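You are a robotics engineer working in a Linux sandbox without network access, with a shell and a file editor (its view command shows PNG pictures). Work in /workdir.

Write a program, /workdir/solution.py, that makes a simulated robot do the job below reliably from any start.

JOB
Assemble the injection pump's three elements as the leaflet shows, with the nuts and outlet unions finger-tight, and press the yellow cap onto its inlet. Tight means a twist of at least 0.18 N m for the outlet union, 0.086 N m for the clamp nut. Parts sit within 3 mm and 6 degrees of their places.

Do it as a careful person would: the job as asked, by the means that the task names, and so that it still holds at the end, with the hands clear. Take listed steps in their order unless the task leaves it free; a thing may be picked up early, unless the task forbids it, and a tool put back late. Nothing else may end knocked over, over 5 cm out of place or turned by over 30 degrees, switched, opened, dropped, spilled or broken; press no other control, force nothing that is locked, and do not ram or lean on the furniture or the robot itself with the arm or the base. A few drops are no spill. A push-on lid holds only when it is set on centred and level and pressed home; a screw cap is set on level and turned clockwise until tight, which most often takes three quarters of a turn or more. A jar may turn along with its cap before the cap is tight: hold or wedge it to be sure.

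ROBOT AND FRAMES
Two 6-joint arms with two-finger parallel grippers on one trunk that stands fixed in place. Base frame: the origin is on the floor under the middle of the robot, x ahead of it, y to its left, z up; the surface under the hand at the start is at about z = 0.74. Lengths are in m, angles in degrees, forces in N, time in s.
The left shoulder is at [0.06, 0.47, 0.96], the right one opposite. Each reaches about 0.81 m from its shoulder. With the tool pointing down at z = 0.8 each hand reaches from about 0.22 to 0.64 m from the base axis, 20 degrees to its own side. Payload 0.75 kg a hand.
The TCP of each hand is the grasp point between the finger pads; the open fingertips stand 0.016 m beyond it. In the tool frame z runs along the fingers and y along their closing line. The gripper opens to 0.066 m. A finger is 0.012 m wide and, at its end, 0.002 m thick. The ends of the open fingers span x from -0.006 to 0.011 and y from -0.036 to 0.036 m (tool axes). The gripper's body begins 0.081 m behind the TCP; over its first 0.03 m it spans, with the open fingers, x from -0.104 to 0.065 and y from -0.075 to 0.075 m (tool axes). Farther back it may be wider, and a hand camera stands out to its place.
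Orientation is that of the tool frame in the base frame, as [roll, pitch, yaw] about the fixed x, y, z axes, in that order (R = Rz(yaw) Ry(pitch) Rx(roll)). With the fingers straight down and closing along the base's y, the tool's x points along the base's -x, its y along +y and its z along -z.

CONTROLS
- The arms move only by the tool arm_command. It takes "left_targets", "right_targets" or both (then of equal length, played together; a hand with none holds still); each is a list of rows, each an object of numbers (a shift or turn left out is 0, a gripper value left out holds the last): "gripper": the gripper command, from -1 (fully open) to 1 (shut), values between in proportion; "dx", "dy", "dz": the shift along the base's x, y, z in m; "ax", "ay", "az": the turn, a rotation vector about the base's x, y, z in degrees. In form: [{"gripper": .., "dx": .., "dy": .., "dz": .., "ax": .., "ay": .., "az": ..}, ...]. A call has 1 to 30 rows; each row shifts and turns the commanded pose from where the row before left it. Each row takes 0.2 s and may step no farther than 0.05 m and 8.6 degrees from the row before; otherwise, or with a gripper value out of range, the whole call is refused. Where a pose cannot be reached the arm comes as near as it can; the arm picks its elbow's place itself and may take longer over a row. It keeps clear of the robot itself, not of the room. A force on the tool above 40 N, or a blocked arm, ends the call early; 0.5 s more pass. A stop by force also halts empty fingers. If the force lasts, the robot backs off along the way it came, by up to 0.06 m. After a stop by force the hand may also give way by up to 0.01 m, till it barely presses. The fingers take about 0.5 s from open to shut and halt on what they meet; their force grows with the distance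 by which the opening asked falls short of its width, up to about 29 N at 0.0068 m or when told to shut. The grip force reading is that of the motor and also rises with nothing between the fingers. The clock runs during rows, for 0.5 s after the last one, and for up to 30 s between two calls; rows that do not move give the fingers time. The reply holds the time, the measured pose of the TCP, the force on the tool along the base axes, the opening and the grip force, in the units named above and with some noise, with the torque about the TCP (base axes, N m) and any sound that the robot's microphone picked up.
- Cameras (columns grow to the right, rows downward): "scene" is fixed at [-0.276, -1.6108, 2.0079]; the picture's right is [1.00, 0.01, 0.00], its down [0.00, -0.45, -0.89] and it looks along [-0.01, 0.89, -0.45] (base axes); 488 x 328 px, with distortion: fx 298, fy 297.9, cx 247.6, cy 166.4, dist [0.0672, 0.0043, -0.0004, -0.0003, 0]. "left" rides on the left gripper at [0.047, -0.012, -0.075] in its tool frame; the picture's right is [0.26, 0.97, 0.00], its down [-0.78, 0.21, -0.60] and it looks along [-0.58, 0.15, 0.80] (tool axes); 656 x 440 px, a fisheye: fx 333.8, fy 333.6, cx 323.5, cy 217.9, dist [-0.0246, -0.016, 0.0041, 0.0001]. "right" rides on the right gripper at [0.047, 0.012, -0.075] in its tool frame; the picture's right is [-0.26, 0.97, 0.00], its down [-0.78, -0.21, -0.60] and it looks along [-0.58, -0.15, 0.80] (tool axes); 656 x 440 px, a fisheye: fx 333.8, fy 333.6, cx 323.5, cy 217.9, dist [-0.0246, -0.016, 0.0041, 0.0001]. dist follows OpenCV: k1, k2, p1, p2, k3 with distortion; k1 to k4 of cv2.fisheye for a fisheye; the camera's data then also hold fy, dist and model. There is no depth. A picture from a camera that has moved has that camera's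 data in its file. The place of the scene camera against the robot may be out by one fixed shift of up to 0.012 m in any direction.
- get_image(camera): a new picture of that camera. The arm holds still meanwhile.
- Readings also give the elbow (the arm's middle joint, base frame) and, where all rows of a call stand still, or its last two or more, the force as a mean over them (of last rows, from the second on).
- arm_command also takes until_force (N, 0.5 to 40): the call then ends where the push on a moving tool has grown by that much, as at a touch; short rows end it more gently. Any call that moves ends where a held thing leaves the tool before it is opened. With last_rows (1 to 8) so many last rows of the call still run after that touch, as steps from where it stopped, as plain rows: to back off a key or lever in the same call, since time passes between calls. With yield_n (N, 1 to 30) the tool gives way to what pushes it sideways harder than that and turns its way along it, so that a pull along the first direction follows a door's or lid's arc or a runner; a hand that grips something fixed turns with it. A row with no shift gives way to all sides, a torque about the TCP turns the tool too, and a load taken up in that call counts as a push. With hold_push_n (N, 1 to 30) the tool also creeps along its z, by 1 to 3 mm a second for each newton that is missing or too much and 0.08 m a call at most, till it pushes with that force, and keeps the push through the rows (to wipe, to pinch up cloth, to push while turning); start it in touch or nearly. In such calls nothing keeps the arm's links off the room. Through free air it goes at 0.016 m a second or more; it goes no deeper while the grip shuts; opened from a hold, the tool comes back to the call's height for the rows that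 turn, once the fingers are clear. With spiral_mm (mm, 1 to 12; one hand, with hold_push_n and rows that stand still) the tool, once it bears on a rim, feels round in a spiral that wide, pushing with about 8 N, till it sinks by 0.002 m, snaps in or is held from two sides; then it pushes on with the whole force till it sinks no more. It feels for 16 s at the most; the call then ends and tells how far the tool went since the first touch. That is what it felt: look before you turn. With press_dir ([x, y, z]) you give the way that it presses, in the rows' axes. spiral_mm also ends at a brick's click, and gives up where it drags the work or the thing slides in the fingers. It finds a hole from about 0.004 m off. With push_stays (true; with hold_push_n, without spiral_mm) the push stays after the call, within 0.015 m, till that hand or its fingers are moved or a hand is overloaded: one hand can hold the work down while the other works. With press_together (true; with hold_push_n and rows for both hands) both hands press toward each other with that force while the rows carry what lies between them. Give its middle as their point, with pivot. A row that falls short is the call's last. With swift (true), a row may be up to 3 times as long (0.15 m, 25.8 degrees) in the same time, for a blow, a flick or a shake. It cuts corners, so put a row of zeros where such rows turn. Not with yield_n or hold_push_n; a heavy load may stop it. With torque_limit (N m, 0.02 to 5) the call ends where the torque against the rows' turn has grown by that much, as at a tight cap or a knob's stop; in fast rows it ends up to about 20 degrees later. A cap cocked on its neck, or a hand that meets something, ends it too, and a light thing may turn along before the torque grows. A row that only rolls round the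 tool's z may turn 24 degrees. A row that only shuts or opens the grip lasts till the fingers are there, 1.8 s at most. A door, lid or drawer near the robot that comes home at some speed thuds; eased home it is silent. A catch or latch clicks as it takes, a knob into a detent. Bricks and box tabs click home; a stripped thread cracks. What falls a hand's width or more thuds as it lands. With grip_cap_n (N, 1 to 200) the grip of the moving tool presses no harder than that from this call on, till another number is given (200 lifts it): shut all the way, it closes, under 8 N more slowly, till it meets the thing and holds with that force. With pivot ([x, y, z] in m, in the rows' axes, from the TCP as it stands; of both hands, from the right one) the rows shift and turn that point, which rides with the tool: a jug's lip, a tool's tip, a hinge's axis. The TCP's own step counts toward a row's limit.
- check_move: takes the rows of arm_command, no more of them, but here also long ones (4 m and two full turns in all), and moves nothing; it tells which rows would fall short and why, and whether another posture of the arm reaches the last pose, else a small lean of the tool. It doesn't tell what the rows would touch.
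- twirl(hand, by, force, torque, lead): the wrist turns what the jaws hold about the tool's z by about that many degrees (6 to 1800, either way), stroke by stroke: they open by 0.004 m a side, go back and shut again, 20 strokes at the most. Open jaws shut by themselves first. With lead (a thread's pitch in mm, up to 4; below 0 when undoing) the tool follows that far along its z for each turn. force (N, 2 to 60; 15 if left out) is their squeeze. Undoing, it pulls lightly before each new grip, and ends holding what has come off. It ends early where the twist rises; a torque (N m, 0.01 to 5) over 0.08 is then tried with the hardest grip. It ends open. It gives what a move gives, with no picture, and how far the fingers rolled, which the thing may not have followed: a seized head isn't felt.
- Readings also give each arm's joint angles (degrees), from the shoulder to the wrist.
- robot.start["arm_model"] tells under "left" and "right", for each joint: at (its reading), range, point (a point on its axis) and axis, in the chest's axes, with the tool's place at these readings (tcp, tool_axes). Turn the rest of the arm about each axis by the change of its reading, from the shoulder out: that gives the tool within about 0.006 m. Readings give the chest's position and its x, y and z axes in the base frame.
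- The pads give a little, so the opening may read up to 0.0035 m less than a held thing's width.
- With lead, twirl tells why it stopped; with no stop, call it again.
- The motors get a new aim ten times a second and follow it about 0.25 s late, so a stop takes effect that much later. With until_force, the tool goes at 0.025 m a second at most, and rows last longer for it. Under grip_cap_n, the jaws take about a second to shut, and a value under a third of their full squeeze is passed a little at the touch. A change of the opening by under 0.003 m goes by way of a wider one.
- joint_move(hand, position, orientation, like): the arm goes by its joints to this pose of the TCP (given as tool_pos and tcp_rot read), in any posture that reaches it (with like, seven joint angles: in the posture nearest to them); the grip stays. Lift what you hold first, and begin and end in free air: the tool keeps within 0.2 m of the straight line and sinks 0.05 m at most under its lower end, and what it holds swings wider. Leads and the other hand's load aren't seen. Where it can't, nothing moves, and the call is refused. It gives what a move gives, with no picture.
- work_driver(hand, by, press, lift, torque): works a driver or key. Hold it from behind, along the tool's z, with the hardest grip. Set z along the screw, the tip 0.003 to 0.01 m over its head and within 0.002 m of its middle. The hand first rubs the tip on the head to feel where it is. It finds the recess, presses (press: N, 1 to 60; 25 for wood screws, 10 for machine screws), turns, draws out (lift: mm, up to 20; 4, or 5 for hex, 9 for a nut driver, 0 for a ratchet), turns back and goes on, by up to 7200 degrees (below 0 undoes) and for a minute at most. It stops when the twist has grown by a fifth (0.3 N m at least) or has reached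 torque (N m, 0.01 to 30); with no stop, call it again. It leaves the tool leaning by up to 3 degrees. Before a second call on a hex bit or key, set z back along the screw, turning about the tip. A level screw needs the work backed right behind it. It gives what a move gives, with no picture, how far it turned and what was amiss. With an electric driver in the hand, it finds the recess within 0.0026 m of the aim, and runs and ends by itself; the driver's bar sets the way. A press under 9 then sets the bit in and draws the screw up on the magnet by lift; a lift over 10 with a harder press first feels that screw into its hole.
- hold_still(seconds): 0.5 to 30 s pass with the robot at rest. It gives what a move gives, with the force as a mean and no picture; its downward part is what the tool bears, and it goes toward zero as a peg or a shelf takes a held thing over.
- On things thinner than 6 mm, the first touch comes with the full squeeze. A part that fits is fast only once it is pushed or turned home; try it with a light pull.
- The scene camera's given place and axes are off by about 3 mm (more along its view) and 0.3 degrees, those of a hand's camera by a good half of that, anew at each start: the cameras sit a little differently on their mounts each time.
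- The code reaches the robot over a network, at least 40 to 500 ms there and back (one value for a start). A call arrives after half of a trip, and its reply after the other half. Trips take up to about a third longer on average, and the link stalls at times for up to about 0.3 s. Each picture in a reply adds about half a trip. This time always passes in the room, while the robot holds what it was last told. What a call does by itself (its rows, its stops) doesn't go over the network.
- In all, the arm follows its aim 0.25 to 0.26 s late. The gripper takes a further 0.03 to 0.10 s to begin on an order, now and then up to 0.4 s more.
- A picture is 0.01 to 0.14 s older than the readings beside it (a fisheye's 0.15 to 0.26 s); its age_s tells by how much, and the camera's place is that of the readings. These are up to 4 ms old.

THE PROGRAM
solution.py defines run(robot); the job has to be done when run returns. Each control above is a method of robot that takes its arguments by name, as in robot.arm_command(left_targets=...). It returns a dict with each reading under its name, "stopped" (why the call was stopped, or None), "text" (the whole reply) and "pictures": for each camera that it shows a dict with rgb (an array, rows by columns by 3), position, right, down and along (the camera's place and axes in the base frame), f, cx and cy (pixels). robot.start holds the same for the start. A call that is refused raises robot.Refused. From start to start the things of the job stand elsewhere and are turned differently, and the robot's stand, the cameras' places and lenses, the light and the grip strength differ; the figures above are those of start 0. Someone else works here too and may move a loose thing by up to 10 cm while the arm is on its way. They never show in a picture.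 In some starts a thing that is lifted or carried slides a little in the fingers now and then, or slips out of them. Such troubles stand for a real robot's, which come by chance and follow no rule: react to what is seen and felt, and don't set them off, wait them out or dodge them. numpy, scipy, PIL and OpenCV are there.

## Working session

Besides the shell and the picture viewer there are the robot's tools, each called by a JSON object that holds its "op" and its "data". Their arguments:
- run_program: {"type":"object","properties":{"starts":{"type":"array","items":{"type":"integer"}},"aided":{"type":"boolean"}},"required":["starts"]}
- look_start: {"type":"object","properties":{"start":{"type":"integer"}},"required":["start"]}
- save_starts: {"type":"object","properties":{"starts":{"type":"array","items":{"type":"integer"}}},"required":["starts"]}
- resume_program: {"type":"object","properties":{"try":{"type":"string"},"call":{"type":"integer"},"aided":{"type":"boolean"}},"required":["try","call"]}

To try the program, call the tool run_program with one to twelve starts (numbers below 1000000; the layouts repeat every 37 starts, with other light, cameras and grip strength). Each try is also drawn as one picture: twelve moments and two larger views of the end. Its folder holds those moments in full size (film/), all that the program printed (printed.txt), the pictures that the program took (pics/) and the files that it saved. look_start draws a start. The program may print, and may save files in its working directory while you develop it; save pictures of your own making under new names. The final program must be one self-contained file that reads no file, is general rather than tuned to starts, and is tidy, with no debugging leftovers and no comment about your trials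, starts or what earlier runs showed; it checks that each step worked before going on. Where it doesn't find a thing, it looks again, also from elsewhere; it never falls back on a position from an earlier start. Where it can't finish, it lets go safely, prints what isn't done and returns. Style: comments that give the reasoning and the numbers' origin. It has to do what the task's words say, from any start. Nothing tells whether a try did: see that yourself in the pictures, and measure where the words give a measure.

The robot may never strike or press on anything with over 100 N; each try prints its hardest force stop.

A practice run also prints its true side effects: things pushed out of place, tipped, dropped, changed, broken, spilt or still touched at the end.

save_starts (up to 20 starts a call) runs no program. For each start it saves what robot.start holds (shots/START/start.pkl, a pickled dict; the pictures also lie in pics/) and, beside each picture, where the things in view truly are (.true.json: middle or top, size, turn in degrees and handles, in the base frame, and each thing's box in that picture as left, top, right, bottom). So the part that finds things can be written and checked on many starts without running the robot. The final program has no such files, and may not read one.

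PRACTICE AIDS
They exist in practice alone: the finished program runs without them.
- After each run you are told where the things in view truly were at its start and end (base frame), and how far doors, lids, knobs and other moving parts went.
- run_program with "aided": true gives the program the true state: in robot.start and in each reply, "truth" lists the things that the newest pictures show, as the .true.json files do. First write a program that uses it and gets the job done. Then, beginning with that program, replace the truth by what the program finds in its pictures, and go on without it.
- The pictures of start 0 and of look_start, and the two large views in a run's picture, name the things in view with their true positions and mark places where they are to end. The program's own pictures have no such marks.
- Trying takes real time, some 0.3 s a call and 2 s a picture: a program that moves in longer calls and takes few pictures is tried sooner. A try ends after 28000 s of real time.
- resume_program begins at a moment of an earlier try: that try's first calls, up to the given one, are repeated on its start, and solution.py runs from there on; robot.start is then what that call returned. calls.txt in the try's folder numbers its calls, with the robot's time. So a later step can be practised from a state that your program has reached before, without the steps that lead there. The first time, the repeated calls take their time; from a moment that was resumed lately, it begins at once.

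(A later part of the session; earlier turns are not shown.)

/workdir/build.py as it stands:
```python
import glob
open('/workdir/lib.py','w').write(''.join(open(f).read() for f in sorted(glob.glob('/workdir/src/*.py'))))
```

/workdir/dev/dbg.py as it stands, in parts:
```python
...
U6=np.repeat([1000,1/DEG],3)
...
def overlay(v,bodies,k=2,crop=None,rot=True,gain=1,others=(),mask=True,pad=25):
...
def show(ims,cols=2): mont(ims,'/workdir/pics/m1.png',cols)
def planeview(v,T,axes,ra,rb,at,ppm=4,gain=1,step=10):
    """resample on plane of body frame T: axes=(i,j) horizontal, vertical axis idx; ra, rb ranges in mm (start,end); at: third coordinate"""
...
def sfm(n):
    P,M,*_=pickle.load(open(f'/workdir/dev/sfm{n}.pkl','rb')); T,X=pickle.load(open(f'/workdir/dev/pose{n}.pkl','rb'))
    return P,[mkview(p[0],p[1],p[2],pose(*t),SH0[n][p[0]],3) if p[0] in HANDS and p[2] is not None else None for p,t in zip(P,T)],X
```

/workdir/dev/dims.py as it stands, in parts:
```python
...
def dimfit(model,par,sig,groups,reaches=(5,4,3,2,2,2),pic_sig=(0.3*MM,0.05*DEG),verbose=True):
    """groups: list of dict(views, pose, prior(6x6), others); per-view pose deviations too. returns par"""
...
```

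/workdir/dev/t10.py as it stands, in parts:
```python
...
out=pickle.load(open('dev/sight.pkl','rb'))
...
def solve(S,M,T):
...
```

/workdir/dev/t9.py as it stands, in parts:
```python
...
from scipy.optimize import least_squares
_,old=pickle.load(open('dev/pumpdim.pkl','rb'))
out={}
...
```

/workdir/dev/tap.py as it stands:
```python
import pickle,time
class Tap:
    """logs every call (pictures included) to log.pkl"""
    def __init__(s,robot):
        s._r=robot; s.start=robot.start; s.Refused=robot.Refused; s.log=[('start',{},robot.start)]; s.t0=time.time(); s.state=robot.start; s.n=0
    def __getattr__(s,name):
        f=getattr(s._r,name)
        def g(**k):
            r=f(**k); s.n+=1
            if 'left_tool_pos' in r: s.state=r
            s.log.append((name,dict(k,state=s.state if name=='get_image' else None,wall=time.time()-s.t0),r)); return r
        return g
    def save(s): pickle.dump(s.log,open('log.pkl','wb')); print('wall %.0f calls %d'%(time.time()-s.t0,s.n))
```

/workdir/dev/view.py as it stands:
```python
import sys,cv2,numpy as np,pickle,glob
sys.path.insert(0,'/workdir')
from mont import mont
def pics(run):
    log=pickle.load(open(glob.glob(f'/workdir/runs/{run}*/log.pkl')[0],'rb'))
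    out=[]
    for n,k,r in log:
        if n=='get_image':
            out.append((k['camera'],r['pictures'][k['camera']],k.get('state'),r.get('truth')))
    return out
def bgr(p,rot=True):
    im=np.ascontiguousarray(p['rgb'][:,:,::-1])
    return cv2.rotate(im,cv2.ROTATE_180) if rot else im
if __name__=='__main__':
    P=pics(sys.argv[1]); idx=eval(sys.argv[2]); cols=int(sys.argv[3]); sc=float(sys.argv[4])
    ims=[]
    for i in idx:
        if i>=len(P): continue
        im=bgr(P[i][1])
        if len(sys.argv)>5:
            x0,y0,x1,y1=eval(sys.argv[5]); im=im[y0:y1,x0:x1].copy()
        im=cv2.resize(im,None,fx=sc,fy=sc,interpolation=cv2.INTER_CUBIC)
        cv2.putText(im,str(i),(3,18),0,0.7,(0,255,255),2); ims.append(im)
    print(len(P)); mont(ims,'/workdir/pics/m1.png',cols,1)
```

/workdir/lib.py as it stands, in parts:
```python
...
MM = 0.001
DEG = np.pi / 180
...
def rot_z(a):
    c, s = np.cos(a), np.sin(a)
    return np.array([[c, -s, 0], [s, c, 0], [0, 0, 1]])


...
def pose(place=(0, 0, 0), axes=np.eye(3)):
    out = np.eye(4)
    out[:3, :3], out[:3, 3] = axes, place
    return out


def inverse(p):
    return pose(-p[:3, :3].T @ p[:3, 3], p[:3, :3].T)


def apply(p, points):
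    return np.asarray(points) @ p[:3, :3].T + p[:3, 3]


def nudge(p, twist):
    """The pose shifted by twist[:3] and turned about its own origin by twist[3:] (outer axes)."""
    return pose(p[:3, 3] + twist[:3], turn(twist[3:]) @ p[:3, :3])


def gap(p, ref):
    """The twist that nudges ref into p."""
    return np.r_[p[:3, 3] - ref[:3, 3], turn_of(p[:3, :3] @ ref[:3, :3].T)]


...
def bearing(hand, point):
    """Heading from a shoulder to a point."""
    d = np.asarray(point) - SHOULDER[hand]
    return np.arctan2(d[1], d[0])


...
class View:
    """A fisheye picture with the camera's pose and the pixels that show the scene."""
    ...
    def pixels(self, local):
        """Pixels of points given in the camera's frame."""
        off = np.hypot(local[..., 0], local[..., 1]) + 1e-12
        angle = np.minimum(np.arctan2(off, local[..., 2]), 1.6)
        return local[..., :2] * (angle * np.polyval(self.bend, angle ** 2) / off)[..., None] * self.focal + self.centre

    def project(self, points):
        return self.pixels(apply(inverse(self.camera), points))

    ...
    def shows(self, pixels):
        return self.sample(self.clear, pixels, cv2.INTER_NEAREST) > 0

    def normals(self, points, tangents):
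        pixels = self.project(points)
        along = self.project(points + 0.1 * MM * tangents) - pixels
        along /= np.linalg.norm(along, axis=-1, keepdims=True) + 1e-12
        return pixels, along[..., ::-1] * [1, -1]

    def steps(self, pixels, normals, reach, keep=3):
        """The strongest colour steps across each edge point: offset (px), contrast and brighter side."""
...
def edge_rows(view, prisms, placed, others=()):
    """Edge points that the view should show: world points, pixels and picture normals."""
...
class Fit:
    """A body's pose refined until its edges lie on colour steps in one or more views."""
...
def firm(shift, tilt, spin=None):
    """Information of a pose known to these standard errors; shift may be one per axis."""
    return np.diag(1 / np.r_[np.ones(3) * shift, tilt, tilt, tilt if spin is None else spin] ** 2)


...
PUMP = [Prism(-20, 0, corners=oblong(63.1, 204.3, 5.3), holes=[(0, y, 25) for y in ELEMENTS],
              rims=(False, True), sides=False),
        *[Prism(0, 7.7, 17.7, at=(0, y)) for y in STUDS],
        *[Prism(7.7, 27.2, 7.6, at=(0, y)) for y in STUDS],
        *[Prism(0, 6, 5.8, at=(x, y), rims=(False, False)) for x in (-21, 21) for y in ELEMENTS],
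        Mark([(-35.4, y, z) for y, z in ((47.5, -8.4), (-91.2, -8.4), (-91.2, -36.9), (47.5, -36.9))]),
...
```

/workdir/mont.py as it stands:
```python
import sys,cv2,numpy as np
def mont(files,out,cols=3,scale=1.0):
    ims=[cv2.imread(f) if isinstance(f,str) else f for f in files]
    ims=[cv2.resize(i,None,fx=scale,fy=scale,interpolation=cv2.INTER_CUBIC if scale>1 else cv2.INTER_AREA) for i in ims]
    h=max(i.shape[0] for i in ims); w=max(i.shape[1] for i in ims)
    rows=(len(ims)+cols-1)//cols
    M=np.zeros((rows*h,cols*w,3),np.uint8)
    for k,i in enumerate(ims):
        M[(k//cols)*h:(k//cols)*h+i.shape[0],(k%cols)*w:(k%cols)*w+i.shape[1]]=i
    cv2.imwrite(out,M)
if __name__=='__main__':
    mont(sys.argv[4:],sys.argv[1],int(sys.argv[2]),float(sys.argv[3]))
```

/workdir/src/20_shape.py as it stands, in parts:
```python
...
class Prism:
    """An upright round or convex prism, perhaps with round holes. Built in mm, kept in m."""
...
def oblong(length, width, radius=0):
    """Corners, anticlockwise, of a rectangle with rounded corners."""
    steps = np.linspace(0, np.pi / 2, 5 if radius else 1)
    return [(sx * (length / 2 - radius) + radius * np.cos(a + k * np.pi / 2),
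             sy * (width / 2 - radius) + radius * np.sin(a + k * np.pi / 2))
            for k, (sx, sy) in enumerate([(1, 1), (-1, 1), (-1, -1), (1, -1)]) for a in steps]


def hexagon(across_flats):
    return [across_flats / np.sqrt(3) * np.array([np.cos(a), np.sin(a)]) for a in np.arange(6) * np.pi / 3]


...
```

```bash
cd /workdir; cat dev/gauge2.py | head -40; cat > dev/t11.py <<'E'
from t10 import *
for n in (0,1):
  S,M,T=out[n]; S1=[s for s in S if s[4] is not None and s[2][2]>30*DEG and not (n==0 and s[0]==70)]
  x,sd,res=solve(S1,M,T); print(res.std(),'\n',(x*K)[:12],'\n',(x*K)[12:24],'\n',(x*K)[24:])
  for h in HANDS:
    x,sd,res=solve([s for s in S1 if s[1]==h],M,T); k=12*HANDS.index(h); p=np.array([0.565,0.03,0.864])+x[24:27]
    print(h,'%.2f'%res.std(),(x*K)[k:k+12],'dist %.1f'%(1000*np.hypot(*(p-SHOULDER[h])[:2])),'z %.1f'%(p[2]*1000),'yaw-bearing %.2f'%((x[29]-bearing(h,p))/DEG))
for h in HANDS: p=np.array([0.565,0.03,0.864]); print(1000*np.hypot(*(p-SHOULDER[h])[:2]),-bearing(h,p)/DEG)
E
python3 dev/t11.py
```

```text
import sys; sys.path.insert(0,'/workdir/dev')
from sfm import *
from scipy.optimize import least_squares
np.set_printoptions(suppress=True,precision=1,linewidth=200)
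tag=sys.argv[1]
P,M,T0,T,X,tr,cnt,o=pickle.load(open(f'/workdir/dev/sfm{tag}.pkl','rb'))
T,X=pickle.load(open(f'/workdir/dev/pose{tag}.pkl','rb'))
th={tuple(x['centre']):x for p in P for x in p[3] if x['name'] in('valve seat','clamp nut','dust cap','outlet union')}
blobs=[]
for c,p,s,t in P:
    f=cv2.GaussianBlur(p['rgb'].astype(np.float32),(0,0),1)+4
    b=np.log(f[...,2]/f[...,0]); tb=np.percentile(b[M[c]>0],85)
    m=((b<0.6*tb)|(M[c]==0)).astype(np.uint8); m=cv2.morphologyEx(m,cv2.MORPH_CLOSE,np.ones((3,3)))
    n,lab,st,ce=cv2.connectedComponentsWithStats(m)
    blobs.append([(st[k,:2]+(st[k,2:4]-1)/2,st[k,4]) for k in range(1,n) if 60<st[k,4]<6000 and tb>0.2])
def tf(x,T): 
    R=ex(x[3:6]); c=np.array([0.55,0,0.8])
    return [((1+x[6])*R@(C-c)+c+x[:3],R@Q) for C,Q in T]
x=np.zeros(7)
for tol in (0.03,0.015,0.008,0.005):
    T1=tf(x,T); obs=[]
    for i in range(len(P)):
        if cnt[i]<60: continue
        for c,t in th.items():
            Xc=(np.array(c)-T1[i][0])@T1[i][1]; d=np.linalg.norm(Xc); u=proj(Xc)
            a=t['size'][0]*max(t['size'][2],t['size'][0])*(333/d)**2
            cand=[(np.linalg.norm(b[0]-u)*d/333,b[0]) for b in blobs[i] if 0.4*a<b[1]<1.4*a]
            if cand and min(k[0] for k in cand)<tol and d<0.35: obs.append((i,np.array(c),min(cand,key=lambda k:k[0])[1],d))
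    def res(x):
        T1=tf(x,T)
        return np.concatenate([(proj((c-T1[i][0])@T1[i][1])-u)*d/333 for i,c,u,d in obs])
    r=least_squares(res,x,loss='cauchy',f_scale=tol/5,x_scale=[.001]*7); x=r.x; print(len(obs),x*1000,np.median(np.abs(r.fun))*1000)
T1=tf(x,T); X1=(1+x[6])*(X-[0.55,0,0.8])@ex(x[3:6]).T+[0.55,0,0.8]+x[:3]
pickle.dump((T1,X1),open(f'/workdir/dev/pose{tag}.pkl','wb'))
for i,(c,p,s,t) in enumerate(P):
    pt,Rt=pose(s,c); dR=T1[i][1]@T0[i][1].T
    tcp=T1[i][0]+dR@(pt-T0[i][0])
    q=ik(c,pt,Rt,joints(s,c))
    if 0: print(i,c[0],cnt[i],np.degrees(q).round(0),'tcp',(tcp-pt)*1000,'rot',np.degrees(rv(dR)),'dq',np.degrees(np.linalg.lstsq(jac(c,q),np.r_[tcp-pt,rv(dR)],rcond=None)[0]))
0.8708782422450866 
 [ 0.38  0.16 -0.43 -3.7   0.01 -0.34  3.29 -0.7  -2.31  0.09 -0.09  0.  ] 
 [-0.34  0.01 -0.53  3.34 -3.31 -0.92  1.54  2.15  0.19 -0.18  0.05 -0.01] 
 [ 8.56 10.41 -0.89 -0.02 -0.02  0.71]
left 0.65 [-0.02  0.08 -0.38 -3.71  0.04 -0.35  3.26 -0.56 -2.52  0.1  -0.08  0.  ] dist 669.2 z 863.8 yaw-bearing 40.59
right 1.10 [-0.24  0.1  -0.5   3.31 -3.33 -0.93  1.86  1.68  0.35 -0.23  0.   -0.01] dist 723.8 z 861.6 yaw-bearing -44.02
0.7952572443601942 
 [ 0.54  0.02 -0.71  0.31 -1.1   1.96 -0.35  2.65  0.09  0.01 -0.02 -0.01] 
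 [ 0.05  0.28 -0.64 -1.86  1.7   2.78 -2.1   1.11  2.24  0.07 -0.05  0.  ] 
 [ 2.07 -5.33  0.24  0.05 -0.04 -0.62]
left 0.68 [-0.01 -0.   -0.6   0.28 -1.13  1.93 -0.38  3.11  0.11  0.08 -0.04 -0.02] dist 674.5 z 863.9 yaw-bearing 40.52
right 0.64 [ 0.05  0.07 -0.44 -1.93  1.82  2.75 -1.8   0.53  1.35  0.   -0.08  0.01] dist 706.7 z 865.4 yaw-bearing -44.73
669.7947446792934 41.06521794363056
710.6511098985211 -44.71494872241618
```

```bash
cd /workdir; cat > dev/fing.py <<'E'
from t10 import *
from view import pics
sets=[]
for n in (0,1):
    S,M,T=out[n]; S1=[s for s in S if s[4] is not None and s[2][2]>30*DEG and not (n==0 and s[0]==70)]
    x,sd,res=solve(S1,M,T); P=pickle.load(open(f'dev/sfm{n}.pkl','rb'))[0]
    for k,h in enumerate(HANDS):
        m=nudge(M[h],x[12*k+6:12*k+12]); vs=[(View(p[1],m),0.066) for p in P if p[0]==h][::2]
        if n==0: vs+=[(View(p[1],m),w) for p,w in zip(pics('008')[7*k:7*k+5],(0.066,0.05,0.033,0.02,0.01))]*3
        sets.append((m,vs,sd[12*k+6:12*k+12]))
L0=np.array([[8.7,1.6,14.7,17.5,22,-28],[-1.2,0.3,14.7,-21,6.4,-42],[-1.0,0.3,14.7,8.5,0.3,14.7]],float)
def lines(L,w):
    for s in (-1,1):
        for k,l in enumerate(L):
            a,b=[(p*MM+[0,w/2,0])*[1,s,1] for p in (l[:3],l[3:])]; n=(14,14,3)[k]; t=np.linspace(*((.06,.6),(.06,.9),(.25,.75))[k],n)
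            yield a+t[:,None]*(b-a),np.tile((b-a)/np.linalg.norm(b-a),(n,1)),s,k
def pts(L,w):
    l=list(lines(L,w)); return np.vstack([a[0] for a in l]),np.vstack([a[1] for a in l]),np.concatenate([[a[2]*(a[3]+1)]*len(a[0]) for a in l])
x=np.r_[L0.ravel(),np.zeros(24),0]; x0=x.copy()
sig=np.r_[[1,1,1,2,2,.01]*2,[.01,1,1,.01,1,1],np.concatenate([s[2] for s in sets]),0.3]
for reach in (5,3,2):
    D=[]
    for k,(m,vs,sd) in enumerate(sets):
        for v,w in vs:
            v.camera=nudge(m,x[18+6*k:24+6*k]); p,t,idx=pts(x[:18].reshape(3,6),w); u,nr=v.normals(p,t); off,con,side=v.steps(u,nr,reach)
            vis=(np.abs(idx)==1)|(np.sign(idx)*v.camera[1,3]<w/2-0.003)
            ok=(con[:,0]>8)&vis; D.append((k,v,w,u+off[:,:1]*nr,nr,ok,side[:,0],idx))
    def f(x):
        r=[]; C={w:pts(x[:18].reshape(3,6),w)[0] for w in (0.066,0.05,0.033,0.02,0.01)}; Cm=[inverse(nudge(s[0],x[18+6*k:24+6*k])) for k,s in enumerate(sets)]
        for k,v,w,u,nr,ok,side,idx in D: r.append((((u-v.pixels(apply(Cm[k],C[w])))*nr).sum(1)+x[42]*side)[ok]/2)
        return np.concatenate(r+[(x-x0)/sig])
    r=least_squares(f,x,x_scale=sig,loss='soft_l1',f_scale=0.3*1); x=r.x
    print(np.median(np.abs(r.fun))*2)
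print(x[:18].reshape(3,6),x[18:42].reshape(4,6)*U6,x[42],sep='\n')
for k,s in enumerate(sets): print(nudge(s[0],x[18+6*k:24+6*k])[:3,3]*1000)
o=0;R={}
for k,v,w,u,nr,ok,side,idx in D:
    for i,e in zip(idx[ok],r.fun[o:o+ok.sum()]*2): R.setdefault((k,w,i),[]).append(e)
    o+=ok.sum()
for k,w in sorted({a[:2] for a in R}): print(k,w,[(int(i),round(float(np.median(R[k,w,i])),2)) for i in (-3,-2,-1,1,2,3) if (k,w,i) in R])
E
time python3 dev/fing.py
```

```text
0.11663212338151274
0.12046822483612507
0.11696372051556152
[[  8.72   2.64  14.86  17.32  21.25 -28.  ]
 [ -2.16   0.06  14.79 -22.5    5.69 -42.  ]
 [ -1.    -0.18  16.2    8.5    0.01  16.89]]
[[ 0.04 -1.11 -0.11 -0.12  0.06 -0.12]
 [-0.05  0.24  0.12  0.09 -0.   -0.07]
 [-0.12 -0.56 -0.19 -0.01 -0.01  0.06]
 [ 0.47 -0.01  0.28 -0.02 -0.01  0.01]]
0.24529567277394368
[ 50.3  -13.61 -77.42]
[ 48.75  14.32 -74.67]
[ 46.58  -9.86 -74.97]
[ 45.6   13.12 -72.6 ]
0 0.01 [(-1, -0.04), (1, -0.26), (2, 0.16), (3, 0.3)]
0 0.02 [(-1, -0.02), (1, -0.27), (2, 0.05), (3, 0.18)]
0 0.033 [(-1, -0.11), (1, -0.18), (2, 0.18), (3, 0.14)]
0 0.05 [(-3, 0.0), (-2, -0.14), (-1, -0.03), (1, -0.09), (2, 0.08), (3, 0.16)]
0 0.066 [(-3, -0.07), (-2, 0.05), (-1, -0.06), (1, -0.03), (2, 0.01), (3, 0.1)]
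1 0.01 [(-3, -0.68), (-2, -0.2), (-1, 0.25), (1, -0.05)]
1 0.02 [(-3, -0.06), (-2, -0.02), (-1, 0.19), (1, -0.06)]
1 0.033 [(-3, 0.02), (-2, -0.18), (-1, 0.14), (1, 0.02)]
1 0.05 [(-3, -0.02), (-2, 0.01), (-1, 0.03), (1, 0.01), (2, 0.1), (3, -0.14)]
1 0.066 [(-3, -0.06), (-2, -0.03), (-1, -0.02), (1, 0.07), (2, -0.01), (3, -0.06)]
2 0.066 [(-3, 0.17), (-2, 0.06), (-1, -0.02), (1, 0.01), (2, -0.05), (3, -0.2)]
3 0.066 [(-3, 0.13), (-2, -0.04), (-1, 0.01), (1, -0.0), (2, 0.04), (3, 0.09)]
real	0m23.610s
user	0m24.099s
sys	0m2.558s
```

```bash
cd /workdir
cat > dev/t12.py <<'E'
from dbg import *
P,V,X=sfm(0)
th={(x['name'],tuple(x['centre'])):x for p in P for x in (p[3] or [])}
pickle.dump(list(th.values()),open('dev/truth0.pkl','wb'))
def closest(t,lo,hi,n=1):
    c=np.array(t['centre']); o=[]
    for v in V:
        if v is None: continue
        d=c-v.camera[:3,3]; el=np.degrees(np.arctan2(-d[2],np.hypot(*d[:2]))); r=t['size'][2]/2+0.002
        if lo<el<hi and v.shows(v.project(c+np.array([[0,0,r],[0,0,-r],[0,.012,0],[0,-.012,0]]))).all(): o.append((np.linalg.norm(d),el,id(v),v))
    return sorted(o)[:n]
if __name__=='__main__':
  ims=[]
  for name,w,ppm in (('flanged barrel',34,5.4),('outlet union',34,5.4)):
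    for lo,hi in ((0,22),(22,40),(40,55),(55,90)):
        b=sorted([(*c,k) for k,t in th.items() if t['name']==name for c in closest(t,lo,hi)])
        if not b: continue
        dist,el,_,v,k=b[0]; t=th[k]; c=np.array([*t['centre'][:2],t['foot_top_z'][0]]); d=c-v.camera[:3,3]; print(name,k[1],round(dist*1000),round(el),t['size'])
        if lo<50: ims.append(planeview(v,pose(c,rot_z(np.arctan2(d[1],d[0]))),(1,2),(w,-w),(74,-12),0,ppm,1.7 if 'barrel' in name else 1,5))
        else: ims.append(planeview(v,pose(c),(1,0),(w,-w),(43,-43),38 if 'barrel' in name else 31,ppm,1.7 if 'barrel' in name else 1,5))
  show(ims,4)
  print({t['name']:t['size'] for t in th.values()})
E
python3 dev/t12.py
```

```text
flanged barrel (0.65, 0.363, 0.776) 255 15 [0.032, 0.057, 0.06]
flanged barrel (0.65, 0.305, 0.776) 159 26 [0.032, 0.057, 0.06]
flanged barrel (0.65, 0.305, 0.776) 156 41 [0.032, 0.057, 0.06]
outlet union (0.578, -0.331, 0.769) 182 19 [0.03, 0.026, 0.058]
outlet union (0.578, -0.331, 0.769) 180 31 [0.03, 0.026, 0.058]
outlet union (0.578, -0.331, 0.769) 162 45 [0.03, 0.026, 0.058]
outlet union (0.578, -0.331, 0.769) 158 79 [0.03, 0.026, 0.058]
{'flanged barrel': [0.032, 0.057, 0.06], 'valve seat': [0.022, 0.022, 0.022], 'delivery spring': [0.012, 0.012, 0.018], 'clamp plate': [0.204, 0.044, 0.006], 'outlet union': [0.03, 0.026, 0.058], 'clamp nut': [0.019, 0.019, 0.011], 'leaflet': [0.42, 0.193, 0.265], 'delivery valve': [0.012, 0.012, 0.027], 'dust cap': [0.02, 0.02, 0.016], 'insulating tape': [0.062, 0.062, 0.019]}
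```

View /workdir/pics/m1.png

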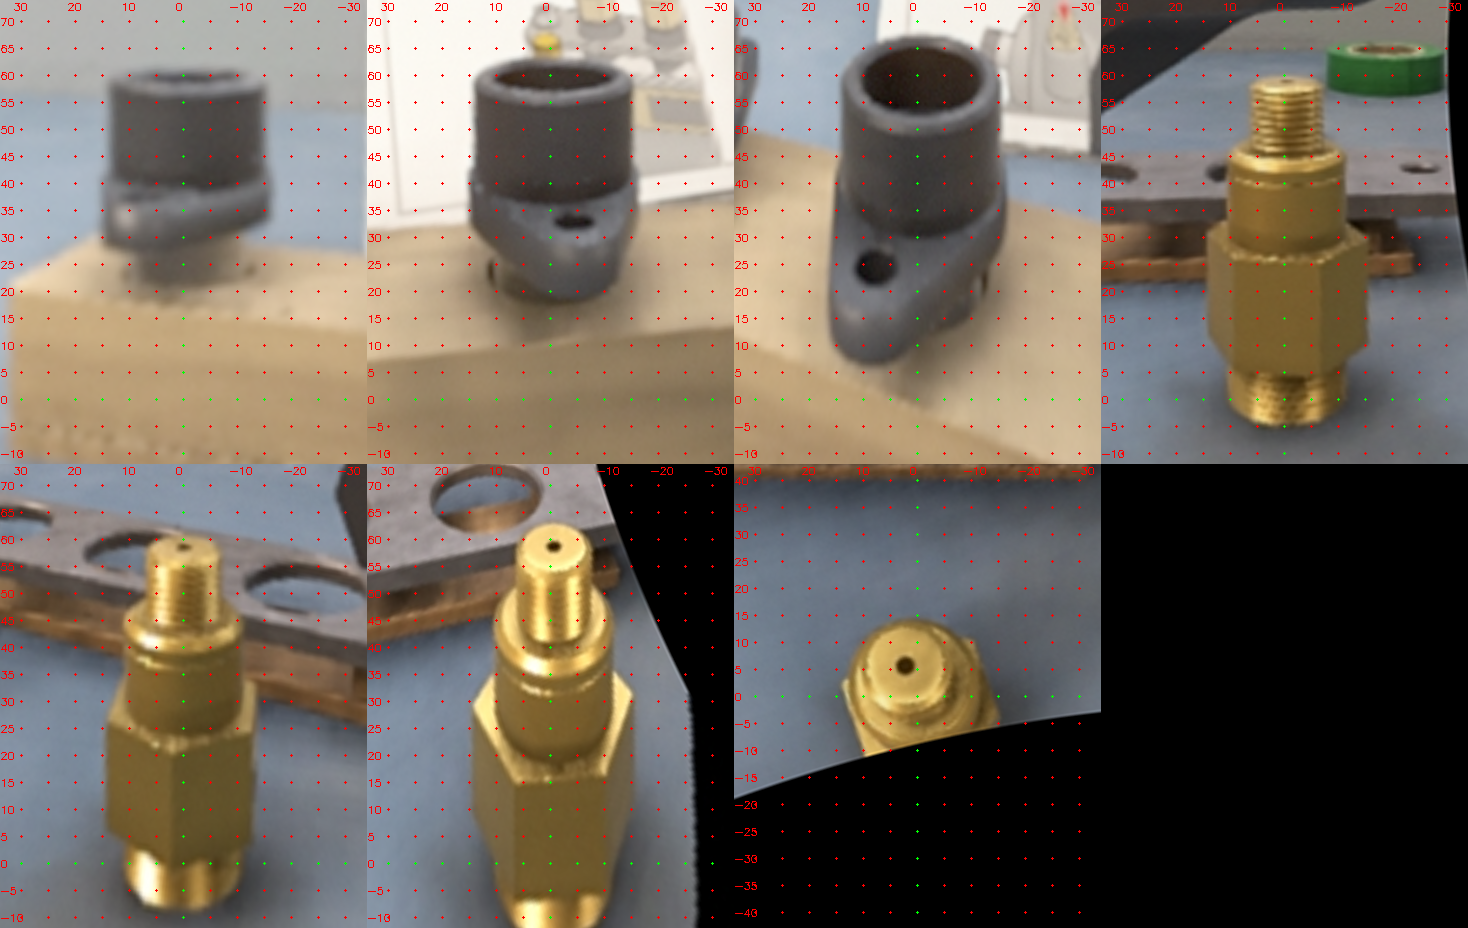

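```bash
cd /workdir; cat >> src/20_shape.py <<'E'

def lozenge(middle, end, reach):
    """Outline round a middle circle and two smaller ones at x = +-reach (diameters)."""
    flank = np.arccos((middle - end) / 2 / reach)
    half = [(reach + end / 2 * np.cos(a), end / 2 * np.sin(a)) for a in np.linspace(-flank, flank, 9)]
    half += [(middle / 2 * np.cos(a), middle / 2 * np.sin(a)) for a in np.linspace(flank, np.pi - flank, 5)]
    return np.vstack([half, -np.array(half)])

E
python3 build.py
cat > dev/t13.py <<'E'
from dims import *
TOP=dict(rims=(False,True)); LOW=dict(rims=(True,False)); NONE=dict(rims=(False,False))
def barrel(d,bore,top,f0,f1,mid,end,hx,hd,stem):
    return [Prism(0,f0,stem,**NONE),Prism(f0,f1,corners=lozenge(mid,end,21),holes=[(x,0,hd) for x in (-hx,hx)]),Prism(f1,top,d,holes=[(0,0,bore)],**TOP)]
def union(d0,h0,h1,af,d1,h2,d2,h3,d3,hole):
    return [Prism(0,h0,d0,**LOW),Prism(h0,h1,corners=hexagon(af)),Prism(h1,h2,d1),Prism(h2,h3-1,d2,**NONE),Prism(h3-1,h3,d3,holes=[(0,0,hole)],sides=False,**TOP)]
def seat(d0,h0,d1,h1,bore): return [Prism(0,h0,d0),Prism(h0,h1,d1,holes=[(0,0,bore)])]
def valve(d0,h0,d1,h1,d2,h2): return [Prism(0,h0,d0,**NONE),Prism(h0,h1,d1),Prism(h1,h2,d2,**TOP)]
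def spring(d,h,bore): return [Prism(0,h,d,holes=[(0,0,bore)])]
def nut(d,h0,af,h,bore): return [Prism(0,h0,d),Prism(h0,h,corners=hexagon(af),holes=[(0,0,bore)])]
def cap(d,h): return [Prism(0,h,d)]
def plate(l,w,r,h,d,e,sy): return [Prism(0,h,corners=oblong(l,w,r),holes=[(x,0,d) for x in (-50,0,50)]+[(x,0,e) for x in (-sy,sy)])]
MOD={'flanged barrel':(barrel,dict(d=29.5,bore=24,top=60,f0=30,f1=38,mid=32,end=15,hx=21,hd=7.2,stem=22),90),
 'outlet union':(union,dict(d0=22,h0=8,h1=31,af=26,d1=22,h2=43,d2=14,h3=58,d3=12,hole=3),0),
 'valve seat':(seat,dict(d0=22,h0=6,d1=15,h1=22,bore=9.5),0),'delivery valve':(valve,dict(d0=8,h0=15,d1=12,h1=21,d2=6.5,h2=27),0),
 'delivery spring':(spring,dict(d=12,h=18,bore=9),0),'clamp nut':(nut,dict(d=19,h0=2,af=13,h=11,bore=9),0),'dust cap':(cap,dict(d=20,h=16),0),
 'clamp plate':(plate,dict(l=204,w=44,r=5,h=6,d=33,e=11,sy=90),0)}
if __name__=='__main__':
  _,old=pickle.load(open('dev/pumpdim.pkl','rb'))
  SETS=[]
  for n in (0,1):
    P,V,X=sfm(n); th={(x['name'],tuple(x['centre'])):x for p in P for x in (p[3] or [])}
    SETS.append(([v for v in V if v is not None],th.values(),old[n][0]@inverse(old[0][0]),old[n][0]))
  ims=[]
  for name,(fn,par,dy) in MOD.items():
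    G=[]; M=fn(**par)
    for V,th,A,Pp in SETS:
        for t in th:
            if t['name']!=name: continue
            T=A@pose([*t['centre'][:2],t['foot_top_z'][0]],rot_z((t['yaw']+dy)*DEG)); oth=[(PUMP,Pp)]
            if 'barrel' in name: oth.append(([Prism(-6,24,corners=oblong(60,200))],T))
            if name=='delivery valve': oth.append(([Prism(-6,10,corners=oblong(40,40))],T))
            vs=[v for v in V if np.linalg.norm(v.camera[:3,3]-T[:3,3])<0.22 and len(edge_rows(v,M,T,oth)[0])>25][:12]
            if len(vs)<2: continue
            f=Fit(vs,M,T,firm([3*MM,3*MM,2*MM],0.003,0.05),oth,reaches=(6,4,3,2))
            print('  ',len(vs),'%.2f'%f.match,gap(f.pose,T)*U6)
            if f.match>0.5: G.append(dict(views=vs,pose=f.pose,prior=firm([3*MM,3*MM,0.7*MM],0.003,0.05),others=oth))
    print(name); par=dimfit(fn,par,{'*':0.7,'top':.1,'h3':.1},G,reaches=(3,2,2),pic_sig=(0.25*MM,0.02*DEG))
    c=sorted([(np.linalg.norm(v.camera[:3,3]-g['pose'][:3,3]),gi,vi) for gi,g in enumerate(G) for vi,v in enumerate(g['views'])])
    for _,gi,vi in c[:3]:
        g=G[gi]; o=overlay(g['views'][vi],[(fn(**par),nudge(g['pose'],g['dev'][vi]))],4,'auto',pad=8,others=g['others'],gain=1.3); ims.append(cv2.resize(o,None,fx=min(1,250/max(o.shape[:2])),fy=min(1,250/max(o.shape[:2])),interpolation=cv2.INTER_AREA))
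  show(ims,6)
E
time python3 dev/t13.py
```

```text
   3 0.33 [ 0.65 -0.38 -1.12 -0.01 -0.01 -0.02]
   5 0.38 [ 0.03 -0.49 -0.04  0.    0.07 -0.26]
   5 0.31 [-0.24 -0.4  -0.63  0.01 -0.02 -1.02]
   3 0.36 [-0.69 -1.16  0.27 -0.    0.03  1.01]
   5 0.43 [-0.43 -1.25 -0.92 -0.11  0.1   1.34]
   5 0.36 [-2.2  -0.05  0.91  0.08 -0.07 -0.56]
flanged barrel
d=29.50(0.70) bore=24.00(0.70) top=60.00(0.10) f0=30.00(0.70) f1=38.00(0.70) mid=32.00(0.70) end=15.00(0.70) hx=21.00(0.70) hd=7.20(0.70) stem=22.00(0.70) | match nan bleed nan views 0
   5 0.54 [-0.21 -0.81  0.91  0.02 -0.06  0.13]
   6 0.55 [-0.66 -0.35  0.42  0.02  0.05 -0.26]
   5 0.54 [-0.42 -0.67  0.19 -0.01  0.01 -0.58]
   10 0.57 [-0.97 -1.34  0.91 -0.05  0.13 -0.46]
   7 0.57 [-1.   -0.89  0.56  0.13  0.08 -0.19]
outlet union
d0=21.20(0.15) h0=7.71(0.13) h1=29.72(0.08) af=25.88(0.04) d1=21.77(0.05) h2=42.31(0.09) d2=13.69(0.07) h3=57.99(0.08) d3=11.61(0.07) hole=2.51(0.10) | match 0.671 bleed -0.00 views 33
   5 0.66 [ 0.13 -0.17  0.63 -0.05  0.01 -0.  ]
   7 0.54 [-0.45 -0.17  0.63  0.    0.01 -0.  ]
   3 0.63 [ 0.68  0.23  0.52 -0.02 -0.01  0.  ]
   6 0.70 [ 0.1  -0.1   0.96 -0.05  0.05 -0.09]
   2 0.76 [ 0.59 -0.79  0.38 -0.01 -0.01 -0.03]
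   7 0.58 [-0.31 -0.84  0.75 -0.01  0.   -0.02]
valve seat
d0=21.75(0.06) h0=5.16(0.08) d1=14.69(0.04) h1=21.44(0.08) bore=9.69(0.07) | match 0.729 bleed 0.03 views 30
   5 0.56 [ 0.21 -0.26 -0.01  0.    0.   -0.  ]
   7 0.56 [ 0.25 -0.02  0.01 -0.01 -0.   -0.  ]
   6 0.59 [ 0.75  0.23 -0.43 -0.    0.    0.  ]
   5 0.69 [ 0.17 -0.51  0.11 -0.    0.01 -0.01]
   7 0.64 [ 0.21 -0.54  0.07  0.01  0.    0.01]
   6 0.65 [ 0.15 -0.64  0.25 -0.01  0.01 -0.02]
delivery valve
d0=7.06(0.15) h0=15.01(0.25) d1=11.63(0.05) h1=21.12(0.24) d2=5.96(0.06) h2=26.84(0.24) | match 0.717 bleed -0.09 views 36
   6 0.55 [-0.59 -0.7   0.71 -0.01  0.01  0.  ]
   5 0.57 [ 0.13 -0.11  1.17 -0.01 -0.02 -0.  ]
   7 0.60 [-0.05 -0.19  1.48  0.01 -0.01 -0.  ]
   5 0.58 [-1.34 -0.21  0.83 -0.01 -0.   -0.02]
   5 0.56 [-1.29 -0.73  1.04 -0.02 -0.01 -0.05]
   7 0.56 [-0.52 -0.74  0.76 -0.03 -0.01 -0.09]
delivery spring
d=11.07(0.05) h=16.41(0.07) bore=9.48(0.07) | match 0.729 bleed -0.04 views 35
   5 0.63 [-0.13 -0.59  0.51 -0.01 -0.01  0.22]
   4 0.61 [-0.31 -0.45  1.57  0.02 -0.01 -0.57]
   5 0.67 [-0.49 -0.75  1.15  0.   -0.03 -0.8 ]
clamp nut
d=18.77(0.10) h0=1.45(0.11) af=13.72(0.06) h=10.76(0.11) bore=8.75(0.11) | match 0.749 bleed -0.03 views 14
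   2 0.69 [ 0.51  0.23 -1.01  0.03 -0.02 -0.  ]
   3 0.64 [ 0.67 -1.11 -0.1   0.02 -0.04  0.03]
dust cap
d=19.89(0.09) h=15.07(0.11) | match 0.851 bleed 0.28 views 5
   4 0.64 [-0.38 -1.01  0.86 -0.12 -0.04 -0.03]
   5 0.72 [-0.98 -1.31  1.03 -0.07 -0.09 -0.08]
clamp plate
l=203.53(0.17) w=43.54(0.07) r=7.40(0.19) h=5.95(0.07) d=33.63(0.06) e=11.05(0.11) sy=90.11(0.09) | match 0.742 bleed 0.09 views 9
numpy/_core/fromnumeric.py:3860: RuntimeWarning: Mean of empty slice.
  return _methods._mean(a, axis=axis, dtype=dtype,
numpy/_core/_methods.py:144: RuntimeWarning: invalid value encountered in scalar divide
  ret = ret.dtype.type(ret / rcount)

real	0m27.872s
user	0m24.376s
sys	0m4.247s
```

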